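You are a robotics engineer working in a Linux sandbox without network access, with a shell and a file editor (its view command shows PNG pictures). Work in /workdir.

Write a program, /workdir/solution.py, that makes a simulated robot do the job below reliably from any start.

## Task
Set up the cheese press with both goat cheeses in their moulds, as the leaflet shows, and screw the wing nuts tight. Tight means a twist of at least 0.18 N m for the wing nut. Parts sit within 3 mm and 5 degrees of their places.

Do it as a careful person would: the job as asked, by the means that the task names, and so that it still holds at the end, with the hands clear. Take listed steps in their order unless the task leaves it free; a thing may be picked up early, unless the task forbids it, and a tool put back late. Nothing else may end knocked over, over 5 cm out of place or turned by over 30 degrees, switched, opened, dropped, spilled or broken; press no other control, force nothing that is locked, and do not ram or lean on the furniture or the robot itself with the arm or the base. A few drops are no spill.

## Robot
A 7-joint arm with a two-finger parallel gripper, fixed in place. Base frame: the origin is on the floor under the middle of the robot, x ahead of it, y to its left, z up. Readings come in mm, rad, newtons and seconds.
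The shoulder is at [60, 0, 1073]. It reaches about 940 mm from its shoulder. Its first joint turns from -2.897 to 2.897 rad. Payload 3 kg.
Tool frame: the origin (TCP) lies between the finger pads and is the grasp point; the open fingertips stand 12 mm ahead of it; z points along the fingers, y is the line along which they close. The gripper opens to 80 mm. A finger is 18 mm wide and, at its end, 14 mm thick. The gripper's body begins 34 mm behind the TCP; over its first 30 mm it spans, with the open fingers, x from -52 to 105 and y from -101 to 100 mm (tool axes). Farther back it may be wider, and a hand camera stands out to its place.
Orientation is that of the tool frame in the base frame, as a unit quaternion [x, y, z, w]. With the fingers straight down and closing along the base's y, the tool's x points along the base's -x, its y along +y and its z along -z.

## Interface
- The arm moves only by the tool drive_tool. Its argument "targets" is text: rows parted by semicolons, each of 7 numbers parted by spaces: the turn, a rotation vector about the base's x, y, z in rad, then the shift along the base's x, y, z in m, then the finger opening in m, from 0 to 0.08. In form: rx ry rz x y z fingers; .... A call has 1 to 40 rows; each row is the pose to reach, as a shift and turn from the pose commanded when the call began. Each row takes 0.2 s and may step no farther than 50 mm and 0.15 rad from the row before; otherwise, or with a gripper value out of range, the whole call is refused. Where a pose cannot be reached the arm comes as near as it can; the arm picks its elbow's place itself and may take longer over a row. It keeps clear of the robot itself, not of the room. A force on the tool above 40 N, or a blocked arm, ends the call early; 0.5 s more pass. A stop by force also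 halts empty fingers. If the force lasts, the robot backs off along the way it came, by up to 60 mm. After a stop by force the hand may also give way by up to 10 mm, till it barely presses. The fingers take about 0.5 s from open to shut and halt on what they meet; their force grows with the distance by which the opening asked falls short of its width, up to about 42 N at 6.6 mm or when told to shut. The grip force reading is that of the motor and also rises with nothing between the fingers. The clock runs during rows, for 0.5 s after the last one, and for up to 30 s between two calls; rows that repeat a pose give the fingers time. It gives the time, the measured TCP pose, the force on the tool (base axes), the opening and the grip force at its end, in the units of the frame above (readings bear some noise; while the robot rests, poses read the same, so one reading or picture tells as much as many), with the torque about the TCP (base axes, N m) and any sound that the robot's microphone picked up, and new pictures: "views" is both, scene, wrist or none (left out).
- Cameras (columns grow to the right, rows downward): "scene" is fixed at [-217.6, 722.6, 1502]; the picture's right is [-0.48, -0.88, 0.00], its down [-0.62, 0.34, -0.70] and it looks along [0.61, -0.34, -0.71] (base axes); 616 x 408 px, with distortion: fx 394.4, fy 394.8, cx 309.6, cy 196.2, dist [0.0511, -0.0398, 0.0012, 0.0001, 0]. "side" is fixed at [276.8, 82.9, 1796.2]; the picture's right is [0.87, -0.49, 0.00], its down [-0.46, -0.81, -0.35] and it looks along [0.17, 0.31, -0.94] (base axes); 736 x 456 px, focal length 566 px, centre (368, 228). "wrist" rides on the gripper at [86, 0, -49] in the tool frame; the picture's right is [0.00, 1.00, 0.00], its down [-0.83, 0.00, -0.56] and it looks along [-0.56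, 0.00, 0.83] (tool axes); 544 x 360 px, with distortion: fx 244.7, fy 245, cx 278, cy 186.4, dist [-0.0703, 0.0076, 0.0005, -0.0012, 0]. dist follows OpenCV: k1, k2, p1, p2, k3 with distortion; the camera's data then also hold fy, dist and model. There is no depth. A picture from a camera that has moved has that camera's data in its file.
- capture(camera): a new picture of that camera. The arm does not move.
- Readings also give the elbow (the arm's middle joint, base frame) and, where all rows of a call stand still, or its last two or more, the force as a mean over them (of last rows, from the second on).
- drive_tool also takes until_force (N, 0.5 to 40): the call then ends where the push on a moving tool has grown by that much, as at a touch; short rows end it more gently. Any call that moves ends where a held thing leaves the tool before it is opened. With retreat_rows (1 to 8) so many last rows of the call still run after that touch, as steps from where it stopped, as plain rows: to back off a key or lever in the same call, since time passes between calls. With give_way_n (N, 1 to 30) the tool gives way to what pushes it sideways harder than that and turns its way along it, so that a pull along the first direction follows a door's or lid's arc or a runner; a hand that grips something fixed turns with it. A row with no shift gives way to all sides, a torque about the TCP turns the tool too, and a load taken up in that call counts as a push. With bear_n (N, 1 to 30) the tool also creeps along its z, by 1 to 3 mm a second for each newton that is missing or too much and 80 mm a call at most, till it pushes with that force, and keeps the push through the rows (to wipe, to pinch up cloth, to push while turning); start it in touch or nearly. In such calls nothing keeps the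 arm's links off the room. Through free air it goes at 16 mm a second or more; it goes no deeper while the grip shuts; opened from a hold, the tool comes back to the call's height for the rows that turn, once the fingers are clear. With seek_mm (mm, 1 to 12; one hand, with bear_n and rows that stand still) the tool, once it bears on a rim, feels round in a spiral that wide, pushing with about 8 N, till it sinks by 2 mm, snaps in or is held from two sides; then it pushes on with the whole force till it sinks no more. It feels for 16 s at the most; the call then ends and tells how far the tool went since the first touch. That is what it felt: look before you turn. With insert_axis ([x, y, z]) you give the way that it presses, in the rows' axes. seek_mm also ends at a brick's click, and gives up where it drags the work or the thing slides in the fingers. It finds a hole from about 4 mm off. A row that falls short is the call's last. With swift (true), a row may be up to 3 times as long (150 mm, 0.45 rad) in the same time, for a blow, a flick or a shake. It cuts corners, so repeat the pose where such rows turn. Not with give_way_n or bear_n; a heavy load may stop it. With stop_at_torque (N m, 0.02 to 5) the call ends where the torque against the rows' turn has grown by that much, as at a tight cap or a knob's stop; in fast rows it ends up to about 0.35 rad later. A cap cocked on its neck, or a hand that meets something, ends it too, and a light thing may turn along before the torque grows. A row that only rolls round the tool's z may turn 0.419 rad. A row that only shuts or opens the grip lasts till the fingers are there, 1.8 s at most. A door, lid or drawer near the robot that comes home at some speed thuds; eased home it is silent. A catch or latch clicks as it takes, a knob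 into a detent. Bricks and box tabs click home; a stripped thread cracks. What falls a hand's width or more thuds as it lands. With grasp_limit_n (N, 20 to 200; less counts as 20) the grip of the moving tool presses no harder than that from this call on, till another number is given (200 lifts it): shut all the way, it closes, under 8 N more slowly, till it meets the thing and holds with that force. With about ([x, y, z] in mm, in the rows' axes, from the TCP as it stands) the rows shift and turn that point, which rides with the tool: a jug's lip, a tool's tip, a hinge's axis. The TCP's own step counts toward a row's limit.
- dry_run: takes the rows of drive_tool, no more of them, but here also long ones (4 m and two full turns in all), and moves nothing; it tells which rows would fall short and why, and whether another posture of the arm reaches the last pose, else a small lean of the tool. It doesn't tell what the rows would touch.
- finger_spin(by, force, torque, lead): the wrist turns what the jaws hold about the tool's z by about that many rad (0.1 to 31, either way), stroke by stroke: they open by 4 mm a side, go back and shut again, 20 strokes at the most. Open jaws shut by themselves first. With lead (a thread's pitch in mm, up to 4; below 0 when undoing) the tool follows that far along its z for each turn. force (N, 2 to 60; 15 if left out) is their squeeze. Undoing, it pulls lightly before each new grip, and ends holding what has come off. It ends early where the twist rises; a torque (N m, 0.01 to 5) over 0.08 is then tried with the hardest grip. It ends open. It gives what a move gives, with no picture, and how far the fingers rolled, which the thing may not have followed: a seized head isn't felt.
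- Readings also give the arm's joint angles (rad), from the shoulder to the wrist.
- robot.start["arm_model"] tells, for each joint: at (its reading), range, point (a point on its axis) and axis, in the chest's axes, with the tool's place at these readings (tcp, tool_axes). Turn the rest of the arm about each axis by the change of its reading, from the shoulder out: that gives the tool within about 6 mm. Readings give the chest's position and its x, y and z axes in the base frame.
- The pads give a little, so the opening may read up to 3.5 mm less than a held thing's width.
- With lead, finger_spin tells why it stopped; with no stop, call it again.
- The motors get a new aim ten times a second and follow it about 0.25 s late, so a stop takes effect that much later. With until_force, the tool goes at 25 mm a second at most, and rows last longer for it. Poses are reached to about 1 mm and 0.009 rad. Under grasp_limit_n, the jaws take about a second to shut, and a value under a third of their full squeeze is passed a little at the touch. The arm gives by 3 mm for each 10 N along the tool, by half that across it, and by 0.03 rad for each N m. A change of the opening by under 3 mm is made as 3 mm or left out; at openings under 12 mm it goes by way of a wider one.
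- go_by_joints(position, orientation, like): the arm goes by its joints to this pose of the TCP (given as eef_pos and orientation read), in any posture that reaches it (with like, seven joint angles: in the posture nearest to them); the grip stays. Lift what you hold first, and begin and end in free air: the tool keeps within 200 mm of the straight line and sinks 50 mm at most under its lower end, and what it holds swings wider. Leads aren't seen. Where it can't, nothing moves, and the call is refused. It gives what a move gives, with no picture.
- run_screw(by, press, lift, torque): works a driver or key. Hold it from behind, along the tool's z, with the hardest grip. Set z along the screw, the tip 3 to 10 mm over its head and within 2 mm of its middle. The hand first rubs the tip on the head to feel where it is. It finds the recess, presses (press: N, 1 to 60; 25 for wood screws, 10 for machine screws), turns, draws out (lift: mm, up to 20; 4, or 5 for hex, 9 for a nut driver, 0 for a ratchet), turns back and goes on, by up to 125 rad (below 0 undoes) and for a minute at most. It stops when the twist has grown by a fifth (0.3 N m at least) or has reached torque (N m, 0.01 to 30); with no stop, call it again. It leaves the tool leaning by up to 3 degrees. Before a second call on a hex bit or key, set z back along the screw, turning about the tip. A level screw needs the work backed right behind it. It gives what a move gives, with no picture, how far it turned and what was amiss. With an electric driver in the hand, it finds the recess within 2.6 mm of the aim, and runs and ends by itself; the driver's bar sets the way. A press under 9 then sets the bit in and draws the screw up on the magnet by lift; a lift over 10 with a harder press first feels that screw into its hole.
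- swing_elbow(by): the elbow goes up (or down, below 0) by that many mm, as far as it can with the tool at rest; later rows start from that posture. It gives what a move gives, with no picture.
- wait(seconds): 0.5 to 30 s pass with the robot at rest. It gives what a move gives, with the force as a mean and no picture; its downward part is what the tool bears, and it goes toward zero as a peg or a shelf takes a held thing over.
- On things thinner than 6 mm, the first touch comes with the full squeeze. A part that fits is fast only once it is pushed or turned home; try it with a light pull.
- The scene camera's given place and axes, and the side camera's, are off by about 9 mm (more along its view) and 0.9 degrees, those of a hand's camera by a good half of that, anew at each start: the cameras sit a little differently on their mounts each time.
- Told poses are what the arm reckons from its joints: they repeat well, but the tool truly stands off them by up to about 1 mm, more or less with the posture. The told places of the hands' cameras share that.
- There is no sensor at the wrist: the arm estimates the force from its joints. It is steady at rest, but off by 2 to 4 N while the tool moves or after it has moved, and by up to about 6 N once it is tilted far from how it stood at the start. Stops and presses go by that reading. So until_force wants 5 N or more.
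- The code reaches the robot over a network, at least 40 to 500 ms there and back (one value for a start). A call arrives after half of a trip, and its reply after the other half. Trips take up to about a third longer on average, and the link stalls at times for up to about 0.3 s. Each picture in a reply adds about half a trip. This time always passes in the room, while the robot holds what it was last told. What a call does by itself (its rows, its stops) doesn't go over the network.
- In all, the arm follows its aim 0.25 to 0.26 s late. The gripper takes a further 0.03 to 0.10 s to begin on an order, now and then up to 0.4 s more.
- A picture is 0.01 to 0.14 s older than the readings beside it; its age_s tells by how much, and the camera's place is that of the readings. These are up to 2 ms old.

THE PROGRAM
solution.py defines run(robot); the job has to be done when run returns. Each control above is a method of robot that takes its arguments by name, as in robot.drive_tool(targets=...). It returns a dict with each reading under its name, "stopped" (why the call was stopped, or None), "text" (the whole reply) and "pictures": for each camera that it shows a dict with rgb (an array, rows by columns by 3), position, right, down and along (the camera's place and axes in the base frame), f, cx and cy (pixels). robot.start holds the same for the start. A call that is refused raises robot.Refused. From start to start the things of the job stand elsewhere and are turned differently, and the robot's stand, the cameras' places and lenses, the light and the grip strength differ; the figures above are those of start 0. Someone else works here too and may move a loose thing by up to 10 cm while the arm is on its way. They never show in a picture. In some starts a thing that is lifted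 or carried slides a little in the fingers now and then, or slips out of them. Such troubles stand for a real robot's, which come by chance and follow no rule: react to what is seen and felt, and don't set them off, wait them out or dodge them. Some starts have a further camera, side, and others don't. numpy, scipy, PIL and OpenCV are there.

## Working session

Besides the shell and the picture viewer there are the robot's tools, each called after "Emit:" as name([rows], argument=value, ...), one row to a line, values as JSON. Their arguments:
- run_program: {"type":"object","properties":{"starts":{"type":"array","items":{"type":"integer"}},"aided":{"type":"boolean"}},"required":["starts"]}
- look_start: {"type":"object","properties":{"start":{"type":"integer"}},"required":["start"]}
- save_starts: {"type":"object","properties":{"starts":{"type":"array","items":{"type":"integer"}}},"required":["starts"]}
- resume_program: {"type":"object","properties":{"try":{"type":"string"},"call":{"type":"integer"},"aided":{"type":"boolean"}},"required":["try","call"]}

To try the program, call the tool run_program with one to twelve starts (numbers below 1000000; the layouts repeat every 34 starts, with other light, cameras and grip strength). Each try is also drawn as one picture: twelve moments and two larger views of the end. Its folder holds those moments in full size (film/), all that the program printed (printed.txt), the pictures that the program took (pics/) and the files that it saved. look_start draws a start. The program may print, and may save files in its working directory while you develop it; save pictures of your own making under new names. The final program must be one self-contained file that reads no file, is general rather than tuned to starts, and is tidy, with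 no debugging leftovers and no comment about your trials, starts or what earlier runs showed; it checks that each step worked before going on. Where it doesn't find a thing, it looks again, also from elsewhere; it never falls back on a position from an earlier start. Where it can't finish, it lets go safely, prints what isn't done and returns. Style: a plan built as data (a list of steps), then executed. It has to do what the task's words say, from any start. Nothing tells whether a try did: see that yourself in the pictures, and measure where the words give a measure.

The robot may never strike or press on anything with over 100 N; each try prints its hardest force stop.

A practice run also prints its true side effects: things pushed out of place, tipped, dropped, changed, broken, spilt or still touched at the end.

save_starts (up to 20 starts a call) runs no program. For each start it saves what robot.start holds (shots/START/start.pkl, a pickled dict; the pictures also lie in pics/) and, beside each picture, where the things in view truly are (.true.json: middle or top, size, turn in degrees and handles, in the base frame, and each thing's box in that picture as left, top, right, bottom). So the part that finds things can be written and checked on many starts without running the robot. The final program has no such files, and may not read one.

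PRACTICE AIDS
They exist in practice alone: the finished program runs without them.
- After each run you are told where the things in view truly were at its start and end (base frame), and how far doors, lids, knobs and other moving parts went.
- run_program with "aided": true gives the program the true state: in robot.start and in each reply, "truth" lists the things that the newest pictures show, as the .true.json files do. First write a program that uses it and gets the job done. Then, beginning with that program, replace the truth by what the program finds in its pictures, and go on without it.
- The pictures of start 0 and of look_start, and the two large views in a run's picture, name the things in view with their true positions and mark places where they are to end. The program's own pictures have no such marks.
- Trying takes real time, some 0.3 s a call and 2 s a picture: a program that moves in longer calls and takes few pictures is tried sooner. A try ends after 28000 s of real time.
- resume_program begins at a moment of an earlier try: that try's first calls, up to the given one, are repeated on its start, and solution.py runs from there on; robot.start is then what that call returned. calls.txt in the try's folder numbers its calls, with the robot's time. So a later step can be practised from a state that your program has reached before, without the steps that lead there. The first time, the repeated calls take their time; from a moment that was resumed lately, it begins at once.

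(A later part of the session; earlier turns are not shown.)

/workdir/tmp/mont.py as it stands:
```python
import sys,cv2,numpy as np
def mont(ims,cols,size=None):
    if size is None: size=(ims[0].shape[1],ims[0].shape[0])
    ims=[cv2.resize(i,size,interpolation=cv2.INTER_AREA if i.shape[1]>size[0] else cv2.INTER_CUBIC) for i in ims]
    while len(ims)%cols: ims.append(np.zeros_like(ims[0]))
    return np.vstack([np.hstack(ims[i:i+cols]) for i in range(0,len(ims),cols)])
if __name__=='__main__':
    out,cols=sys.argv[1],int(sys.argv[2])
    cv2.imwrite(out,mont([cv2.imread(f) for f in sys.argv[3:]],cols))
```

View /workdir/tmp/m1.png

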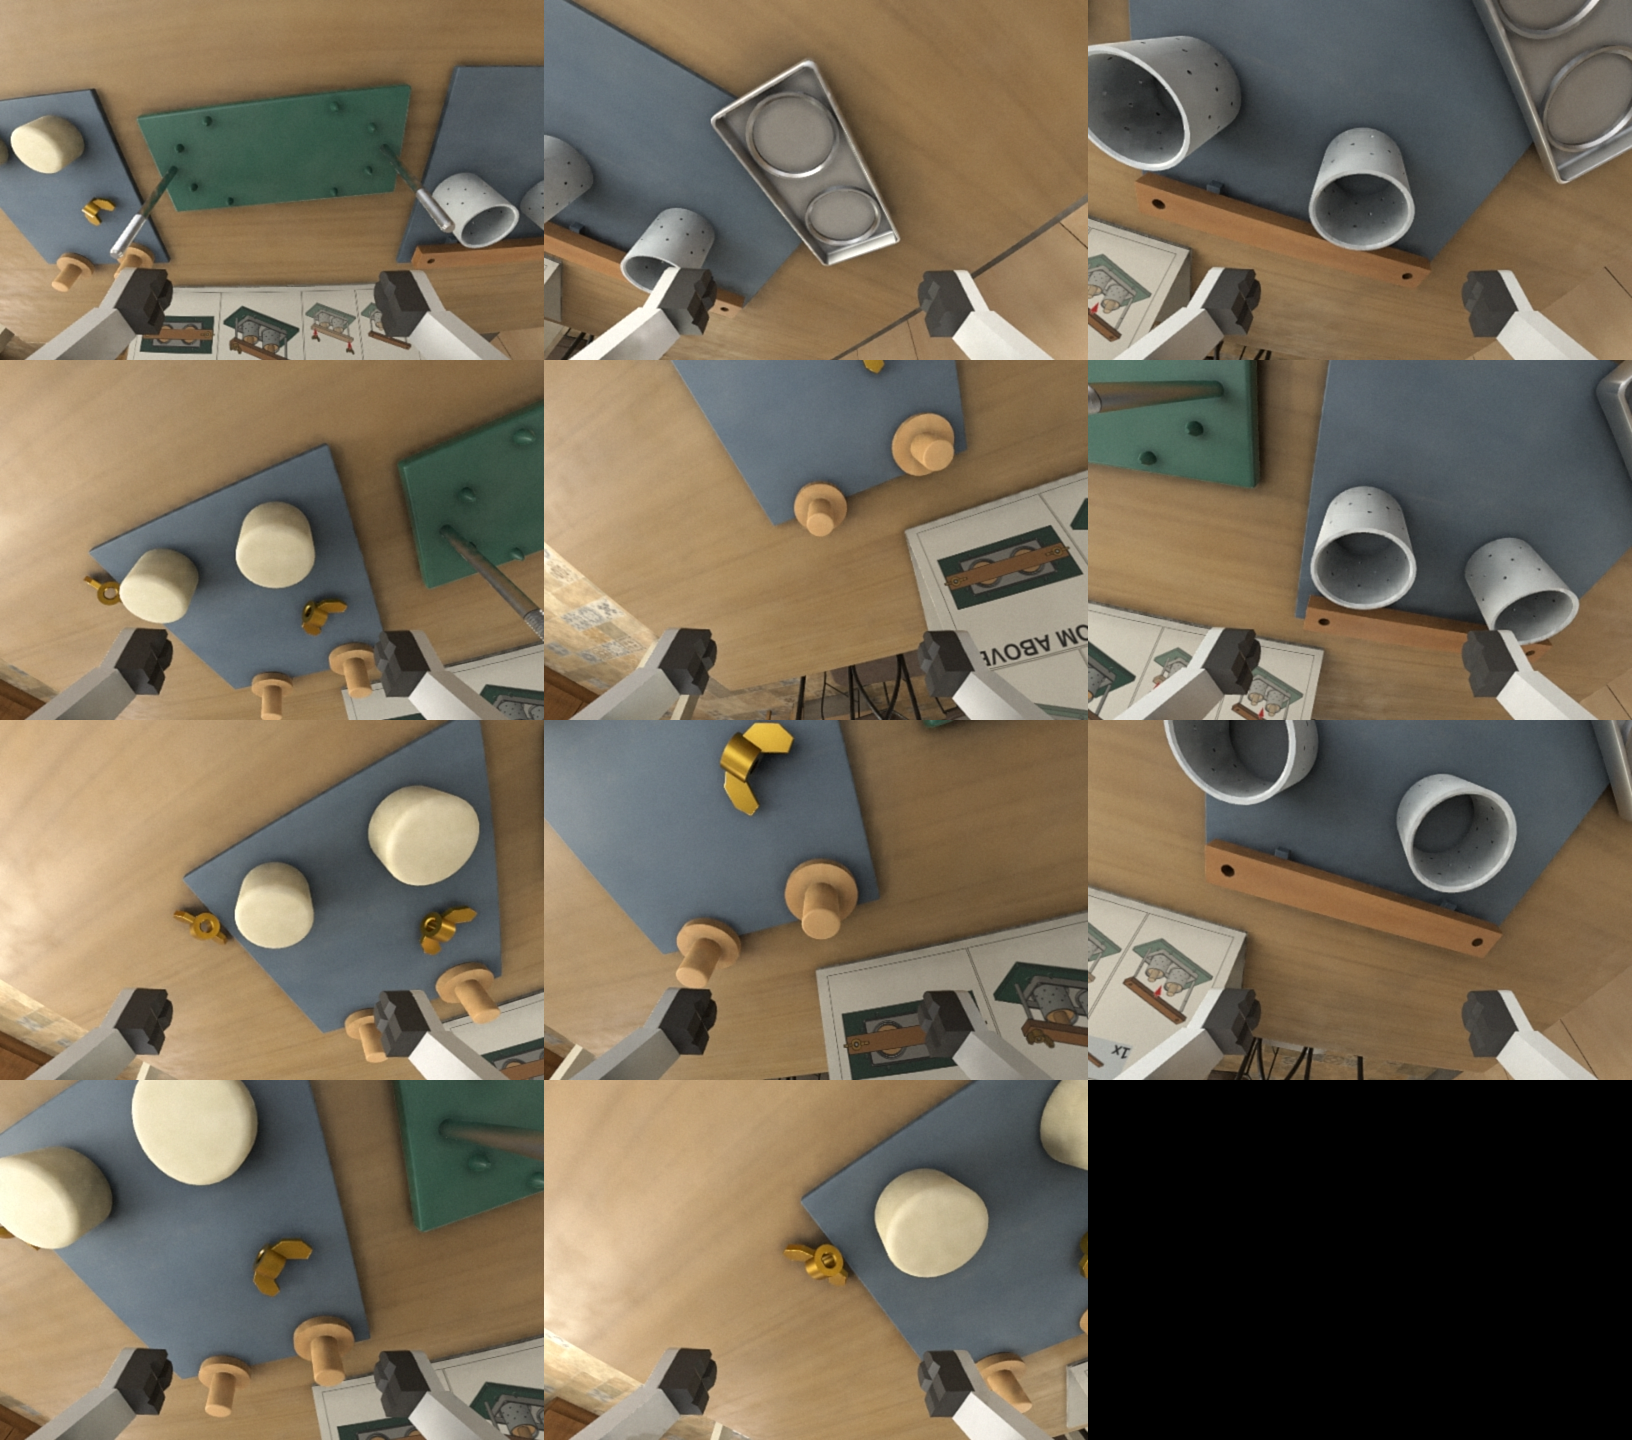

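```bash
cd /workdir; cat > tmp/tr.py <<'E'
import json,glob,numpy as np
def truth(s):
    th={}
    for f in glob.glob(f'/workdir/shots/{s}/pics/*.true.json'):
        for t in json.load(open(f))['things']:
            th[(t['name'],tuple(t['centre']))]=t
    return list(th.values())
E
python3 - <<'E'
import sys; sys.path.insert(0,'tmp')
from tr import *
from collections import Counter
C=Counter()
for s in range(34):
    th=truth(s)
    b=[t for t in th if t['name']=='cheese press base'][0]
    a=np.radians(b['yaw']); R=np.array([[np.cos(a),-np.sin(a)],[np.sin(a),np.cos(a)]])
    o=[]
    for t in sorted(th,key=lambda t:t['name']):
        C[(t['name'],tuple(t['size']),t['tilt'],tuple(t['foot_top_z']))]+=1
        q=R.T@(np.array(t['centre'][:2])-b['centre'][:2])
        if t is not b: o.append('%s(%d,%d%s)'%({'whey pan':'P','cheese mould':'M','fresh goat cheese':'C','wooden follower':'F','pressure bar':'B','wing nut':'N'}.get(t['name'],t['name']),q[0],q[1], ',%d'%((t['yaw']-b['yaw']+90)%180-90) if t['name'] in('whey pan','pressure bar') else ''))
    print(s,' '.join(o),'rmax %d'%max(np.hypot(t['centre'][0]-60,t['centre'][1]) for t in th))
for k in sorted(C): print(k,C[k])
E
```

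```text
0 M(-309,84) M(-194,68) C(206,-45) C(295,-50) B(-279,160,-3) P(-393,-32,-32) N(208,39) N(359,-54) F(302,136) F(203,123) rmax 821
1 M(-324,49) M(-381,-95) curd board(243,45) C(264,136) C(293,-26) B(-293,110,1) P(-238,-106,26) N(133,150) N(335,167) F(222,35) F(287,56) rmax 831
2 M(-410,82) M(-291,89) C(210,-24) C(364,-77) B(-327,157,1) P(-308,-72,30) N(125,120) N(340,127) F(210,58) F(274,70) rmax 860
3 M(-357,-57) M(-382,42) curd board(255,49) C(210,-25) C(300,-25) B(-185,91,-3) P(-213,-53,87) N(278,117) N(161,179) F(177,36) F(363,48) rmax 725
4 M(-411,73) M(-230,-19) C(324,132) C(296,-33) B(-245,141,3) P(-390,-51,24) N(206,137) N(362,6) F(208,51) F(280,58) rmax 847
5 M(-368,76) M(-171,-63) C(215,-28) C(305,-26) mould board(-280,48) B(-282,143,1) P(-313,-52,-13) N(286,101) N(358,176) F(164,63) F(372,56) rmax 823
6 M(-406,82) M(-170,81) C(221,31) C(295,-42) mould board(-288,52) B(-286,147,-1) P(-340,-77,38) N(173,131) N(145,46) F(358,125) F(345,49) rmax 885
7 M(-390,32) M(-215,46) curd board(247,51) C(244,38) C(285,177) B(-298,118,4) P(-281,-83,-7) N(196,130) N(200,170) F(128,136) F(333,55) rmax 792
8 M(-415,73) M(-220,77) C(217,-33) C(307,-35) mould board(-276,59) B(-210,151,5) P(-358,-73,19) N(200,168) N(298,142) F(172,51) F(327,72) rmax 831
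9 M(-199,-65) M(-427,60) C(195,-41) C(210,107) mould board(-298,52) B(-352,182,14) P(-383,-60,-12) N(350,128) N(343,-81) F(196,41) F(299,28) rmax 801
10 M(-361,70) M(-253,64) cheese press leaflet(-33,286) curd board(257,44) C(215,-32) C(202,114) mould board(-282,35) B(-285,130,2) P(-280,-84,27) N(306,123) N(368,-73) F(196,37) F(302,53) rmax 823
11 M(-332,101) M(-223,93) cheese press leaflet(47,312) curd board(258,32) C(208,-39) C(298,-45) mould board(-279,79) B(-338,223,-2) P(-273,-41,-75) N(183,148) N(328,138) F(214,43) F(364,63) rmax 837
12 M(-376,-3) M(-225,59) curd board(258,14) C(210,-59) C(301,-62) B(-277,137,-2) P(-237,-70,-56) N(397,-97) N(352,139) F(213,24) F(314,39) rmax 867
13 M(-378,38) M(-241,51) cheese press leaflet(-17,297) curd board(244,48) C(203,-28) C(293,-23) mould board(-295,30) B(-276,131,2) P(-314,-93,70) N(160,117) N(153,175) F(199,54) F(305,38) rmax 837
14 M(-360,62) M(-281,49) C(206,-13) C(190,163) mould board(-305,45) B(-306,140,1) P(-243,-71,-22) N(358,3) N(306,168) F(204,54) F(283,78) rmax 781
15 M(-298,62) M(-383,81) C(211,-54) C(302,-59) mould board(-278,56) B(-272,151,-3) P(-334,-49,-19) N(169,34) N(283,142) F(266,43) F(345,7) rmax 823
16 M(-322,-31) M(-437,-49) C(208,-26) C(297,-13) mould board(-299,-10) B(-313,83,8) P(-207,-33,-87) N(275,145) N(149,148) F(183,72) F(286,68) rmax 785
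17 M(-352,67) M(-222,65) curd board(255,50) C(144,97) C(300,-24) B(-348,130,-1) P(-242,-60,-21) N(304,178) N(219,31) F(222,161) F(288,66) rmax 820
18 M(-435,32) M(-277,67) C(191,-30) C(270,58) mould board(-306,37) B(-309,132,2) P(-217,-83,73) N(124,116) N(386,130) F(202,143) F(178,42) rmax 753
19 M(-326,59) M(-183,67) curd board(246,10) C(196,-61) C(286,-67) B(-267,161,0) P(-248,-72,-21) N(354,-4) N(343,134) F(246,44) F(358,62) rmax 881
20 M(-335,59) M(-244,63) cheese press leaflet(1,295) curd board(260,30) C(215,-44) C(343,24) mould board(-280,41) B(-356,177,22) P(-231,-98,86) N(163,18) N(327,109) F(147,148) F(243,74) rmax 835
21 M(-406,79) M(-221,90) C(207,-50) C(297,-58) mould board(-278,77) B(-270,172,-5) P(-250,-65,-60) N(187,104) N(359,118) F(214,32) F(346,41) rmax 819
22 M(-442,31) M(-194,48) cheese press leaflet(-52,304) curd board(238,47) C(300,50) C(288,-23) mould board(-301,20) B(-307,114,4) P(-256,-65,10) N(186,155) N(264,175) F(192,52) F(338,130) rmax 797
23 M(-214,-39) M(-225,68) C(283,150) C(300,-6) mould board(-289,37) B(-295,132,4) P(-384,-74,-15) N(135,174) N(159,52) F(351,161) F(319,88) rmax 745
24 M(-372,27) M(-206,47) C(178,144) C(308,-36) mould board(-284,79) B(-277,173,-4) P(-228,-56,-11) N(262,58) N(375,-32) F(183,51) F(352,48) rmax 695
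25 M(-391,68) M(-237,64) cheese press leaflet(-33,318) curd board(248,62) C(207,-15) C(296,-10) mould board(-291,43) B(-227,140,5) P(-287,-36,3) N(134,145) N(242,131) F(216,67) F(292,72) rmax 842
26 M(-136,137) M(-338,93) curd board(260,-4) C(206,-73) C(295,-84) B(-297,166,-5) P(-354,-46,-70) N(176,75) N(375,49) F(296,121) F(306,-1) rmax 811
27 M(-340,88) M(-202,-78) C(203,-42) C(292,-47) mould board(-286,68) B(-281,162,-3) P(-335,0,-1) N(244,164) N(328,132) F(169,119) F(364,39) rmax 817
28 M(-419,63) M(-222,50) C(278,35) C(310,-34) mould board(-277,30) B(-280,125,2) P(-277,-78,-12) N(239,148) N(363,165) F(185,31) F(177,158) rmax 879
29 M(-304,79) M(-139,148) C(362,43) C(354,-92) mould board(-285,68) B(-435,69,89) P(-247,-64,-40) N(256,162) N(353,159) F(173,63) F(258,43) rmax 775
30 M(-306,53) M(-429,83) C(193,-82) C(348,-96) B(-267,172,-9) P(-258,-55,-13) N(340,105) N(261,3) F(153,97) F(321,-29) rmax 812
31 M(-335,67) M(-233,-70) cheese press leaflet(-28,303) C(210,-54) C(300,-57) mould board(-281,47) B(-307,147,-6) P(-391,-28,-14) N(190,90) N(244,113) F(213,28) F(316,20) rmax 799
32 M(-386,65) M(-197,61) C(217,-38) C(307,-38) mould board(-278,47) B(-331,178,-20) P(-322,-82,6) N(181,143) N(280,112) F(182,37) F(307,44) rmax 762
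33 M(-410,18) M(-277,6) C(218,-17) C(306,-4) mould board(-300,0) B(-372,120,20) P(-270,-110,-19) N(134,145) N(184,137) F(191,46) F(350,146) rmax 839
('cheese mould', (56.0, 56.0, 55.0), 0, (748.0, 803.0)) 61
('cheese mould', (56.0, 56.0, 55.0), 12, (738.0, 807.0)) 1
('cheese mould', (56.0, 56.0, 55.0), 13, (738.0, 807.0)) 1
('cheese mould', (56.0, 56.0, 55.0), 14, (737.0, 809.0)) 2
('cheese mould', (56.0, 56.0, 55.0), 15, (739.0, 808.0)) 1
('cheese mould', (56.0, 56.0, 55.0), 16, (739.0, 808.0)) 1
('cheese mould', (56.0, 56.0, 55.0), 16, (739.0, 809.0)) 1
('cheese press base', (240.0, 110.0, 124.0), 0, (740.0, 863.0)) 34
('cheese press leaflet', (420.0, 193.0, 265.0), 0, (740.0, 1005.0)) 7
('curd board', (190.0, 230.0, 8.0), 0, (740.0, 748.0)) 13
('fresh goat cheese', (46.0, 46.0, 34.0), 0, (748.0, 782.0)) 62
('fresh goat cheese', (46.0, 46.0, 34.0), 13, (737.0, 785.0)) 1
('fresh goat cheese', (46.0, 46.0, 34.0), 14, (737.0, 785.0)) 1
('fresh goat cheese', (46.0, 46.0, 34.0), 14, (739.0, 784.0)) 1
('fresh goat cheese', (46.0, 46.0, 34.0), 15, (739.0, 784.0)) 1
('fresh goat cheese', (46.0, 46.0, 34.0), 15, (739.0, 785.0)) 1
('fresh goat cheese', (46.0, 46.0, 34.0), 21, (738.0, 788.0)) 1
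('mould board', (260.0, 250.0, 16.0), 0, (740.0, 756.0)) 23
('pressure bar', (236.0, 30.0, 14.0), 0, (740.0, 754.0)) 1
('pressure bar', (236.0, 30.0, 14.0), 0, (748.0, 762.0)) 1
('pressure bar', (236.0, 30.0, 14.0), 0, (756.0, 770.0)) 26
('pressure bar', (236.0, 30.0, 14.0), 4, (748.0, 778.0)) 1
('pressure bar', (236.0, 30.0, 14.0), 7, (740.0, 767.0)) 1
('pressure bar', (236.0, 30.0, 14.0), 8, (740.0, 768.0)) 1
('pressure bar', (236.0, 30.0, 14.0), 19, (740.0, 763.0)) 1
('pressure bar', (236.0, 30.0, 14.0), 26, (740.0, 777.0)) 1
('pressure bar', (236.0, 30.0, 14.0), 27, (740.0, 777.0)) 1
('whey pan', (166.0, 78.0, 18.0), 0, (748.0, 766.0)) 24
('whey pan', (166.0, 78.0, 18.0), 4, (740.0, 772.0)) 1
('whey pan', (166.0, 78.0, 18.0), 5, (740.0, 772.0)) 2
('whey pan', (166.0, 78.0, 18.0), 5, (740.0, 773.0)) 2
('whey pan', (166.0, 78.0, 18.0), 5, (740.0, 774.0)) 1
('whey pan', (166.0, 78.0, 18.0), 6, (740.0, 772.0)) 1
('whey pan', (166.0, 78.0, 18.0), 8, (740.0, 772.0)) 1
('whey pan', (166.0, 78.0, 18.0), 9, (740.0, 773.0)) 1
('whey pan', (166.0, 78.0, 18.0), 10, (740.0, 773.0)) 1
('wing nut', (46.0, 19.0, 24.0), 0, (740.0, 764.0)) 2
('wing nut', (46.0, 19.0, 24.0), 0, (748.0, 772.0)) 1
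('wing nut', (46.0, 19.0, 24.0), 88, (740.0, 760.0)) 1
('wing nut', (46.0, 19.0, 24.0), 90, (733.0, 765.0)) 18
('wing nut', (46.0, 19.0, 24.0), 90, (740.0, 759.0)) 7
('wing nut', (46.0, 19.0, 24.0), 90, (741.0, 773.0)) 4
('wing nut', (46.0, 19.0, 24.0), 90, (748.0, 767.0)) 28
('wing nut', (46.0, 19.0, 24.0), 97, (734.0, 779.0)) 1
('wing nut', (46.0, 19.0, 24.0), 110, (733.0, 766.0)) 1
('wing nut', (46.0, 19.0, 24.0), 113, (733.0, 767.0)) 1
('wing nut', (46.0, 19.0, 24.0), 123, (734.0, 763.0)) 1
('wing nut', (46.0, 19.0, 24.0), 126, (734.0, 764.0)) 1
('wing nut', (46.0, 19.0, 24.0), 132, (735.0, 765.0)) 1
('wing nut', (46.0, 19.0, 24.0), 134, (735.0, 765.0)) 1
('wooden follower', (48.0, 48.0, 40.0), 0, (748.0, 788.0)) 54
('wooden follower', (48.0, 48.0, 40.0), 13, (738.0, 791.0)) 1
('wooden follower', (48.0, 48.0, 40.0), 13, (739.0, 790.0)) 4
('wooden follower', (48.0, 48.0, 40.0), 15, (737.0, 793.0)) 1
('wooden follower', (48.0, 48.0, 40.0), 15, (738.0, 792.0)) 1
('wooden follower', (48.0, 48.0, 40.0), 15, (738.0, 793.0)) 1
('wooden follower', (48.0, 48.0, 40.0), 15, (739.0, 791.0)) 1
('wooden follower', (48.0, 48.0, 40.0), 16, (738.0, 792.0)) 1
('wooden follower', (48.0, 48.0, 40.0), 17, (737.0, 794.0)) 1
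('wooden follower', (48.0, 48.0, 40.0), 18, (738.0, 793.0)) 1
('wooden follower', (48.0, 48.0, 40.0), 20, (736.0, 797.0)) 1
('wooden follower', (48.0, 48.0, 40.0), 21, (737.0, 796.0)) 1
```

```bash
cd /workdir; python3 - <<'E'
import pickle,numpy as np
from scipy.spatial.transform import Rotation as Rot
np.set_printoptions(precision=4,suppress=True,linewidth=200)
for s in list(range(0,40,3)):
    d=pickle.load(open(f'shots/{s}/start.pkl','rb'))
    w=d['pictures']['wrist']; R=Rot.from_quat(d['orientation']).as_matrix()
    C=np.c_[w['right'],w['down'],w['along']]
    print(s,np.round(R.T@(w['position']-d['eef_pos']),1),R.T@w['along'],R.T@w['right'],w['f'],w['fy'],w['cx'],w['cy'],w['dist'],w['rgb'].shape,d['pictures']['scene']['rgb'].shape,d['orientation'])
E
python3 - <<'E'
import cv2,sys
sys.path.insert(0,'/workdir/tmp')
from mont import mont
ims=[cv2.imread(f'/workdir/shots/{s}/pics/000_wrist.png')[230:] for s in range(12)]
cv2.imwrite('/workdir/tmp/m1.png',mont(ims,3))
E
```

```text
0 [ 86.1   0.5 -48.8] [-0.5617  0.0014  0.8273] [ 0.0003  1.     -0.0014] 244.7 245.0 278.0 186.4 [-0.0703  0.0076  0.0005 -0.0012  0.    ] (360, 544, 3) (408, 616, 3) [0.0, 1.0, 0.0, 0.0]
3 [ 86.2   0.1 -48.7] [-0.563   0.0001  0.8265] [0.0009 1.     0.0004] 244.7 245.0 278.0 186.4 [-0.0703  0.0076  0.0005 -0.0012  0.    ] (360, 544, 3) (408, 616, 3) [-0.001, 1.0, -0.001, -0.001]
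6 [ 86.9   0.2 -48.2] [-0.564   0.0001  0.8258] [-0.0006  1.     -0.0005] 244.7 245.0 278.0 186.4 [-0.0703  0.0076  0.0005 -0.0012  0.    ] (360, 544, 3) (408, 616, 3) [-0.001, 1.0, 0.0, 0.0]
9 [ 85.8  -0.4 -48.8] [-0.5614 -0.0001  0.8276] [0.0008 1.     0.0005] 244.7 245.0 278.0 186.4 [-0.0703  0.0076  0.0005 -0.0012  0.    ] (360, 544, 3) (408, 616, 3) [0.001, 1.0, 0.002, 0.0]
12 [ 86.2   0.4 -48.9] [-0.5625 -0.0027  0.8268] [-0.0009  1.      0.0028] 244.7 245.0 278.0 186.4 [-0.0703  0.0076  0.0005 -0.0012  0.    ] (360, 544, 3) (408, 616, 3) [0.0, 1.0, 0.0, 0.0]
15 [ 85.6  -0.1 -48.7] [-0.5616 -0.0009  0.8275] [-0.0009  1.      0.0005] 244.7 245.0 278.0 186.4 [-0.0703  0.0076  0.0005 -0.0012  0.    ] (360, 544, 3) (408, 616, 3) [-0.001, 1.0, 0.0, 0.0]
18 [ 86.   -0.6 -48.5] [-0.5636  0.002   0.8261] [ 0.0011  1.     -0.0017] 244.7 245.0 278.0 186.4 [-0.0703  0.0076  0.0005 -0.0012  0.    ] (360, 544, 3) (408, 616, 3) [0.001, 1.0, 0.0, -0.001]
21 [ 86.4   0.1 -48.8] [-0.5631 -0.0004  0.8264] [-0.0005  1.      0.0001] 244.7 245.0 278.0 186.4 [-0.0703  0.0076  0.0005 -0.0012  0.    ] (360, 544, 3) (408, 616, 3) [-0.001, 1.0, 0.0, 0.0]
24 [ 85.5   0.  -48.6] [-0.562   0.0003  0.8271] [-0.001   1.     -0.0012] 244.7 245.0 278.0 186.4 [-0.0703  0.0076  0.0005 -0.0012  0.    ] (360, 544, 3) (408, 616, 3) [0.0, 1.0, 0.0, 0.0]
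27 [ 85.8   0.2 -48.7] [-0.5629 -0.0004  0.8266] [-0.0012  1.     -0.0004] 244.7 245.0 278.0 186.4 [-0.0703  0.0076  0.0005 -0.0012  0.    ] (360, 544, 3) (408, 616, 3) [0.0, 1.0, 0.0, 0.0]
30 [ 86.2  -0.1 -49. ] [-0.5614 -0.0011  0.8276] [0.0001 1.     0.0014] 244.7 245.0 278.0 186.4 [-0.0703  0.0076  0.0005 -0.0012  0.    ] (360, 544, 3) (408, 616, 3) [0.0, 1.0, 0.0, 0.0]
33 [ 85.9   0.4 -49. ] [-0.5617 -0.0003  0.8273] [-0.0013  1.     -0.0005] 244.7 245.0 278.0 186.4 [-0.0703  0.0076  0.0005 -0.0012  0.    ] (360, 544, 3) (408, 616, 3) [0.0, 1.0, 0.0, 0.001]
36 [ 85.4  -0.  -48.7] [-0.5631  0.0003  0.8264] [-0.0006  1.     -0.0008] 244.7 245.0 278.0 186.4 [-0.0703  0.0076  0.0005 -0.0012  0.    ] (360, 544, 3) (408, 616, 3) [-0.001, 1.0, 0.0, 0.0]
39 [ 86.3  -0.2 -48.6] [-0.5619 -0.0014  0.8272] [-0.0019  1.      0.0004] 244.7 245.0 278.0 186.4 [-0.0703  0.0076  0.0005 -0.0012  0.    ] (360, 544, 3) (408, 616, 3) [0.0, 1.0, 0.0, 0.0]
```

View /workdir/tmp/m1.png

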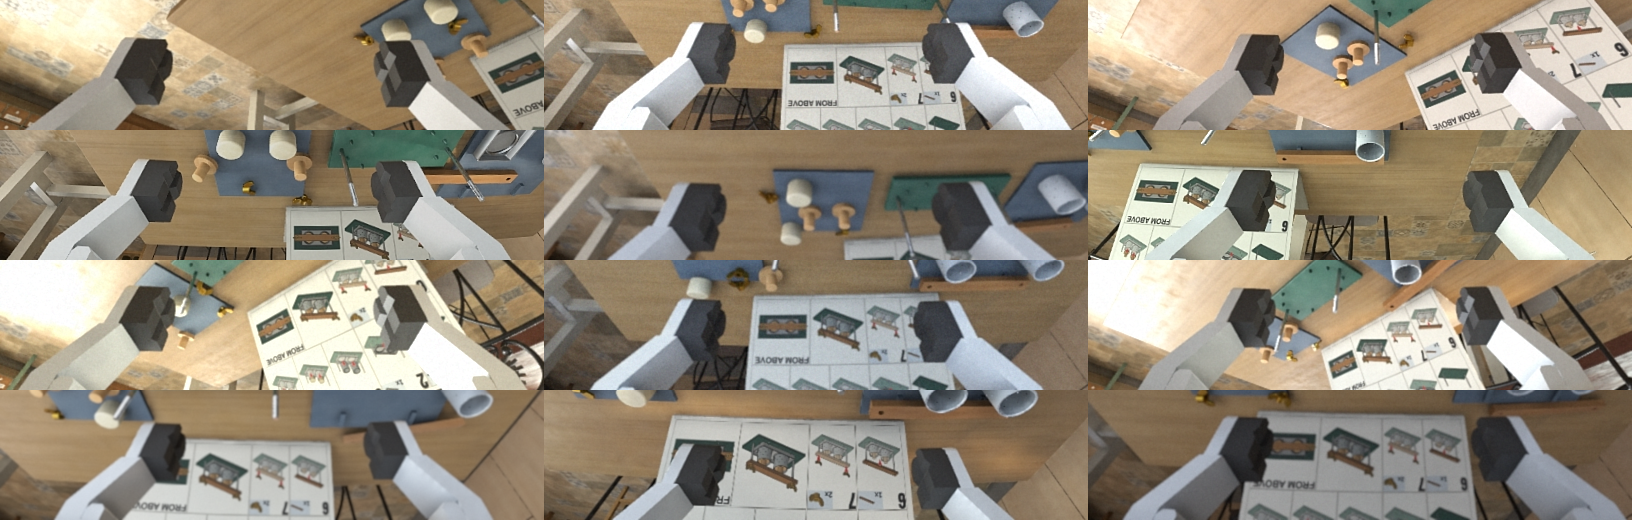

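```bash
cd /workdir; cat > tmp/xlib.py <<'E'
import numpy as np, json, pickle
from scipy.spatial.transform import Rotation as Rot
def rz(a): return Rot.from_euler('z',a,degrees=True).as_matrix()
def ry(a): return Rot.from_euler('y',a,degrees=True).as_matrix()
def rx(a): return Rot.from_euler('x',a,degrees=True).as_matrix()
DOWN=np.diag([-1.,1,-1])
class A:
    def __init__(s,r): s.r=r; s.s=r.start; s.g=0.08
    def pose(s): return np.array(s.s['eef_pos']),Rot.from_quat(s.s['orientation']).as_matrix()
    def go(s,p,R,views=None,step=40,hold=1,**k):
        p0,R0=s.pose()
        rv=Rot.from_matrix(R@R0.T).as_rotvec(); d=np.array(p)-p0
        n=int(max(1,np.ceil(np.linalg.norm(d)/step),np.ceil(np.linalg.norm(rv)/0.13)))
        rows=[' '.join('%.5f'%v for v in [*(rv*i/n),*(d*i/n/1000),s.g]) for i in list(range(1,n+1))+[n]*hold]
        if views: k['views']=views
        s.s=s.r.drive_tool(targets=';'.join(rows),**k)
        print(np.round(p,1),s.s['eef_pos'],s.s['stopped'],np.round(Rot.from_matrix(R@s.pose()[1].T).as_rotvec(),3),s.s['wrist_force'],s.s['grip_width'],s.s['gripper_force'],s.s['time_s'])
        return s.s
CAMP=np.array([86,0,-49.]); CAMA=np.array([-0.5623,0,0.8269])
E
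cat tmp/xlib.py > solution.py; cat >> solution.py <<'E'
def run(robot):
    import os,sys
    print(os.getcwd(),os.path.exists('/workdir/tmp/xlib.py'))
    a=A(robot)
    th=robot.start['truth']
    p,R=a.pose()
    a.go([p[0],p[1],1080],R)
    data=[]
    def view(name,c,d,yaw,tilt,lift=0):
        c=np.array(c,float)
        az=np.degrees(np.arctan2(c[1],c[0]-60))
        R=rz(az+yaw)@ry(tilt)@DOWN
        p=c-R@(CAMP+d*CAMA)
        if lift:
            p0,R0=a.pose(); a.go([p0[0],p0[1],max(p0[2],lift)],R0); a.go([p[0],p[1],max(p[2],lift)],R)
        r=a.go(p,R,views='wrist',hold=3)
        data.append((name,r))
    get=lambda n:[t for t in th if t['name']==n]
    b=get('cheese press base')[0]; bc=np.array(b['centre'])
    for yaw,tilt in [(0,0),(0,34),(45,20),(90,10),(90,34),(45,34),(0,15),(-45,20),(-90,10),(-90,34),(-45,0)]:
        view('base',[bc[0],bc[1],770],300,yaw,tilt,930)
    ax=rz(b['yaw'])[:,0]
    for sg in(-1,1):
        for yaw,tilt in [(-70,0),(0,0),(70,0),(0,30),(0,-20)]:
            view('rod',[*(bc+sg*100*ax)[:2],850],130,yaw,tilt,930)
    for n,d in [('whey pan',170),('cheese mould',150),('pressure bar',200),('fresh goat cheese',130),('wooden follower',130)]:
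        t=get(n)[0]
        for yaw,tilt in [(-60,5),(0,0),(60,5),(0,30)]:
            view(n,t['centre'],d+(10 if tilt<10 else 0),yaw,tilt,930)
    for t in get('wing nut'):
        for yaw,tilt in [(-100,5),(-50,5),(0,0),(50,5),(100,5),(0,30),(70,30)]:
            view('nut',t['centre'],125,yaw,tilt,930)
    p,R=a.pose(); a.go([p[0],p[1],1050],R)
    sc=robot.start['pictures']['scene']
    a.go([450,0,1100],DOWN)
    for d in (520,):
        c=sc['position']+d*sc['along']; print(c)
        az=np.degrees(np.arctan2(c[1],c[0]-60))
        for yaw in(-90,-45,0,45,90):
            a.go(c,rz(az+yaw)@DOWN)
            r=robot.capture(camera='scene'); data.append(('hand',r)); 
    pickle.dump(data,open('data.pkl','wb'))
E
```

```text
(no output)
```

Emit:
run_program(starts=[24], aided=true)

```text
start 24: the program ran to its end; ended at 326 s after 178 calls; force stops 0; side effects: none; picture: runs/004_start24/film.png
truly, at the start (base frame, mm): cheese press base middle [532.0, -84.0, 802.0], turned -86.0 degrees; whey pan middle [460.0, 140.0, 756.0], turned -97.0 degrees; cheese mould middle [533.0, 289.0, 775.0], turned 36.0 degrees; fresh goat cheese middle [689.0, -252.0, 765.0], turned -86.0 degrees; wooden follower middle [596.0, -263.0, 768.0], turned 84.0 degrees; cheese mould middle [565.0, 125.0, 775.0], turned -140.0 degrees; fresh goat cheese middle [517.0, -394.0, 765.0], turned -87.0 degrees; wooden follower middle [605.0, -432.0, 768.0], turned 150.0 degrees; pressure bar middle [686.0, 205.0, 763.0], turned -90.0 degrees; wing nut middle [609.0, -342.0, 757.0], turned 1.0 degrees; wing nut middle [526.0, -461.0, 752.0], turned -165.0 degrees; mould board middle [591.0, 205.0, 748.0], turned -90.0 degrees
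truly, at the end (base frame, mm): cheese press base middle [532.0, -84.0, 802.0], turned -86.0 degrees; whey pan middle [460.0, 140.0, 756.0], turned -97.0 degrees; cheese mould middle [533.0, 289.0, 775.0], turned 36.0 degrees; fresh goat cheese middle [689.0, -252.0, 765.0], turned -86.0 degrees; wooden follower middle [596.0, -263.0, 768.0], turned 84.0 degrees; cheese mould middle [565.0, 125.0, 775.0], turned -140.0 degrees; fresh goat cheese middle [517.0, -394.0, 765.0], turned -87.0 degrees; wooden follower middle [605.0, -432.0, 768.0], turned 150.0 degrees; pressure bar middle [686.0, 205.0, 763.0], turned -90.0 degrees; wing nut middle [612.0, -342.0, 757.0], turned 1.0 degrees; wing nut middle [459.0, -486.0, 752.0], turned -165.0 degrees; curd board middle [589.0, -345.0, 744.0], turned -87.0 degrees
ne [0.028 0.052 1.096] [-1.6, 2.0, -0.5] 80.0 0.1 275.6
[ 524.3 -481.3  804.8] [518.2, -461.4, 930.4] None [0.028 0.052 1.096] [-1.5, 2.1, -0.5] 80.0 0.1 276.5
[ 518.2 -461.4  930.4] [518.2, -461.4, 930.4] None [0. 0. 0.] [-1.5, 2.1, -0.5] 80.0 0.1 277.6
[ 537.2 -472.1  930. ] [518.2, -461.4, 930.4] None [-0.098  0.086  1.964] [-1.6, 2.1, -0.4] 80.0 0.2 278.4
[ 537.2 -472.1  806.4] [518.2, -461.4, 930.4] None [-0.098  0.086  1.964] [-1.6, 2.1, -0.4] 80.0 0.2 279.2
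[ 518.2 -461.4  930.4] [518.2, -461.4, 930.4] None [0. 0. 0.] [-1.6, 2.1, -0.4] 80.0 0.2 280.4
[ 546.3 -459.1  930. ] [518.2, -461.4, 930.4] None [-0.03   0.075  2.84 ] [-1.5, 2.1, -0.4] 80.0 0.0 281.2
[ 546.3 -459.1  804.8] [518.2, -461.4, 930.4] None [-0.03   0.075  2.84 ] [-1.5, 2.1, -0.5] 80.0 0.1 282.1
[ 518.2 -461.4  930.4] [518.2, -461.4, 930.4] None [0. 0. 0.] [-1.5, 2.1, -0.5] 80.0 0.0 283.2
[ 537.6 -444.2  930. ] [537.8, -444.4, 929.9] None [0.004 0.004 0.001] [-2.2, 0.4, -0.3] 80.0 0.0 288.0
[ 537.6 -444.2  804.8] [538.3, -444.0, 805.0] None [-0.006  0.001 -0.   ] [-1.4, -0.7, 1.4] 80.0 0.0 290.0
[ 538.3 -444.   930. ] [538.0, -443.7, 929.4] None [-0.001  0.002 -0.   ] [-0.6, -0.2, 0.9] 80.0 0.1 291.8
[ 555.  -489.7  930. ] [551.8, -485.2, 929.8] None [-0.009  0.035 -0.123] [-2.2, -1.8, 0.0] 80.0 0.0 295.8
[ 555.  -489.7  791.2] [552.4, -487.1, 814.4] None [ 0.007  0.01  -0.028] [-0.2, -0.4, 0.0] 80.0 0.0 298.4
[ 552.4 -487.1  930. ] [551.1, -484.9, 930.6] None [ 0.008 -0.    -0.004] [1.2, -0.1, 0.1] 80.0 0.1 300.8
[ 562.9 -443.6  930. ] [562.7, -442.8, 930.5] None [ 0.001 -0.005 -0.003] [-1.0, 0.6, 1.6] 80.0 0.1 303.7
[ 562.9 -443.6  791.2] [563.7, -443.7, 793.8] None [-0.006  0.     0.001] [-0.5, -1.4, 9.2] 80.0 0.1 305.7
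[ 563.7 -443.7 1050. ] [562.8, -443.8, 1046.9] None [ 0.01   0.004 -0.001] [-1.8, -1.3, 1.0] 80.0 0.0 308.1
[ 450    0 1100] [450.0, -0.3, 1100.0] None [-0.004  0.002  0.002] [-1.1, -0.9, -0.6] 80.0 0.0 311.5
[ 445.888 -396.308 1119.02 ]
[ 445.9 -396.3 1119. ] [445.8, -396.6, 1119.2] None [ 0.001 -0.002 -0.003] [-2.1, -1.1, 1.0] 80.0 0.1 316.1
[ 445.9 -396.3 1119. ] [446.4, -395.7, 1118.9] None [-0.004 -0.001  0.002] [-0.3, -0.1, 0.5] 80.0 0.0 318.6
[ 445.9 -396.3 1119. ] [446.1, -396.8, 1119.4] None [ 0.001  0.002 -0.004] [0.1, 0.4, -0.7] 80.0 0.1 321.1
[ 445.9 -396.3 1119. ] [445.7, -396.3, 1118.5] None [-0.    -0.002  0.003] [0.1, -0.5, 0.4] 80.0 0.1 323.5
[ 445.9 -396.3 1119. ] [445.8, -396.5, 1119.4] None [ 0.001 -0.002 -0.001] [-1.2, -0.7, 0.5] 80.0 0.1 326.0
```

```bash
cd /workdir; head -1 runs/004_start24/printed.txt; ls runs/004_start24; python3 - <<'E'
import pickle,cv2,sys
sys.path.insert(0,'tmp')
from mont import mont
D=pickle.load(open('runs/004_start24/data.pkl','rb'))
print([(i,n) for i,(n,r) in enumerate(D)])
ims=[r['pictures']['scene']['rgb'][30:330,130:490,::-1] for n,r in D if n=='hand']
cv2.imwrite('tmp/m1.png',mont(ims,3,(600,500)))
ims=[r['pictures']['wrist']['rgb'][110:270,198:358,::-1] for n,r in D if n in('rod','nut')]
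cv2.imwrite('tmp/m2.png',mont(ims[:20],5,(360,360)))
E
```

```text
/workdir/runs/004_start24 True
calls.txt
data.pkl
film
film.png
pics
printed.txt
solution.py
[(0, 'base'), (1, 'base'), (2, 'base'), (3, 'base'), (4, 'base'), (5, 'base'), (6, 'base'), (7, 'base'), (8, 'base'), (9, 'base'), (10, 'base'), (11, 'rod'), (12, 'rod'), (13, 'rod'), (14, 'rod'), (15, 'rod'), (16, 'rod'), (17, 'rod'), (18, 'rod'), (19, 'rod'), (20, 'rod'), (21, 'whey pan'), (22, 'whey pan'), (23, 'whey pan'), (24, 'whey pan'), (25, 'cheese mould'), (26, 'cheese mould'), (27, 'cheese mould'), (28, 'cheese mould'), (29, 'pressure bar'), (30, 'pressure bar'), (31, 'pressure bar'), (32, 'pressure bar'), (33, 'fresh goat cheese'), (34, 'fresh goat cheese'), (35, 'fresh goat cheese'), (36, 'fresh goat cheese'), (37, 'wooden follower'), (38, 'wooden follower'), (39, 'wooden follower'), (40, 'wooden follower'), (41, 'nut'), (42, 'nut'), (43, 'nut'), (44, 'nut'), (45, 'nut'), (46, 'nut'), (47, 'nut'), (48, 'nut'), (49, 'nut'), (50, 'nut'), (51, 'nut'), (52, 'nut'), (53, 'nut'), (54, 'nut'), (55, 'hand'), (56, 'hand'), (57, 'hand'), (58, 'hand'), (59, 'hand')]
```

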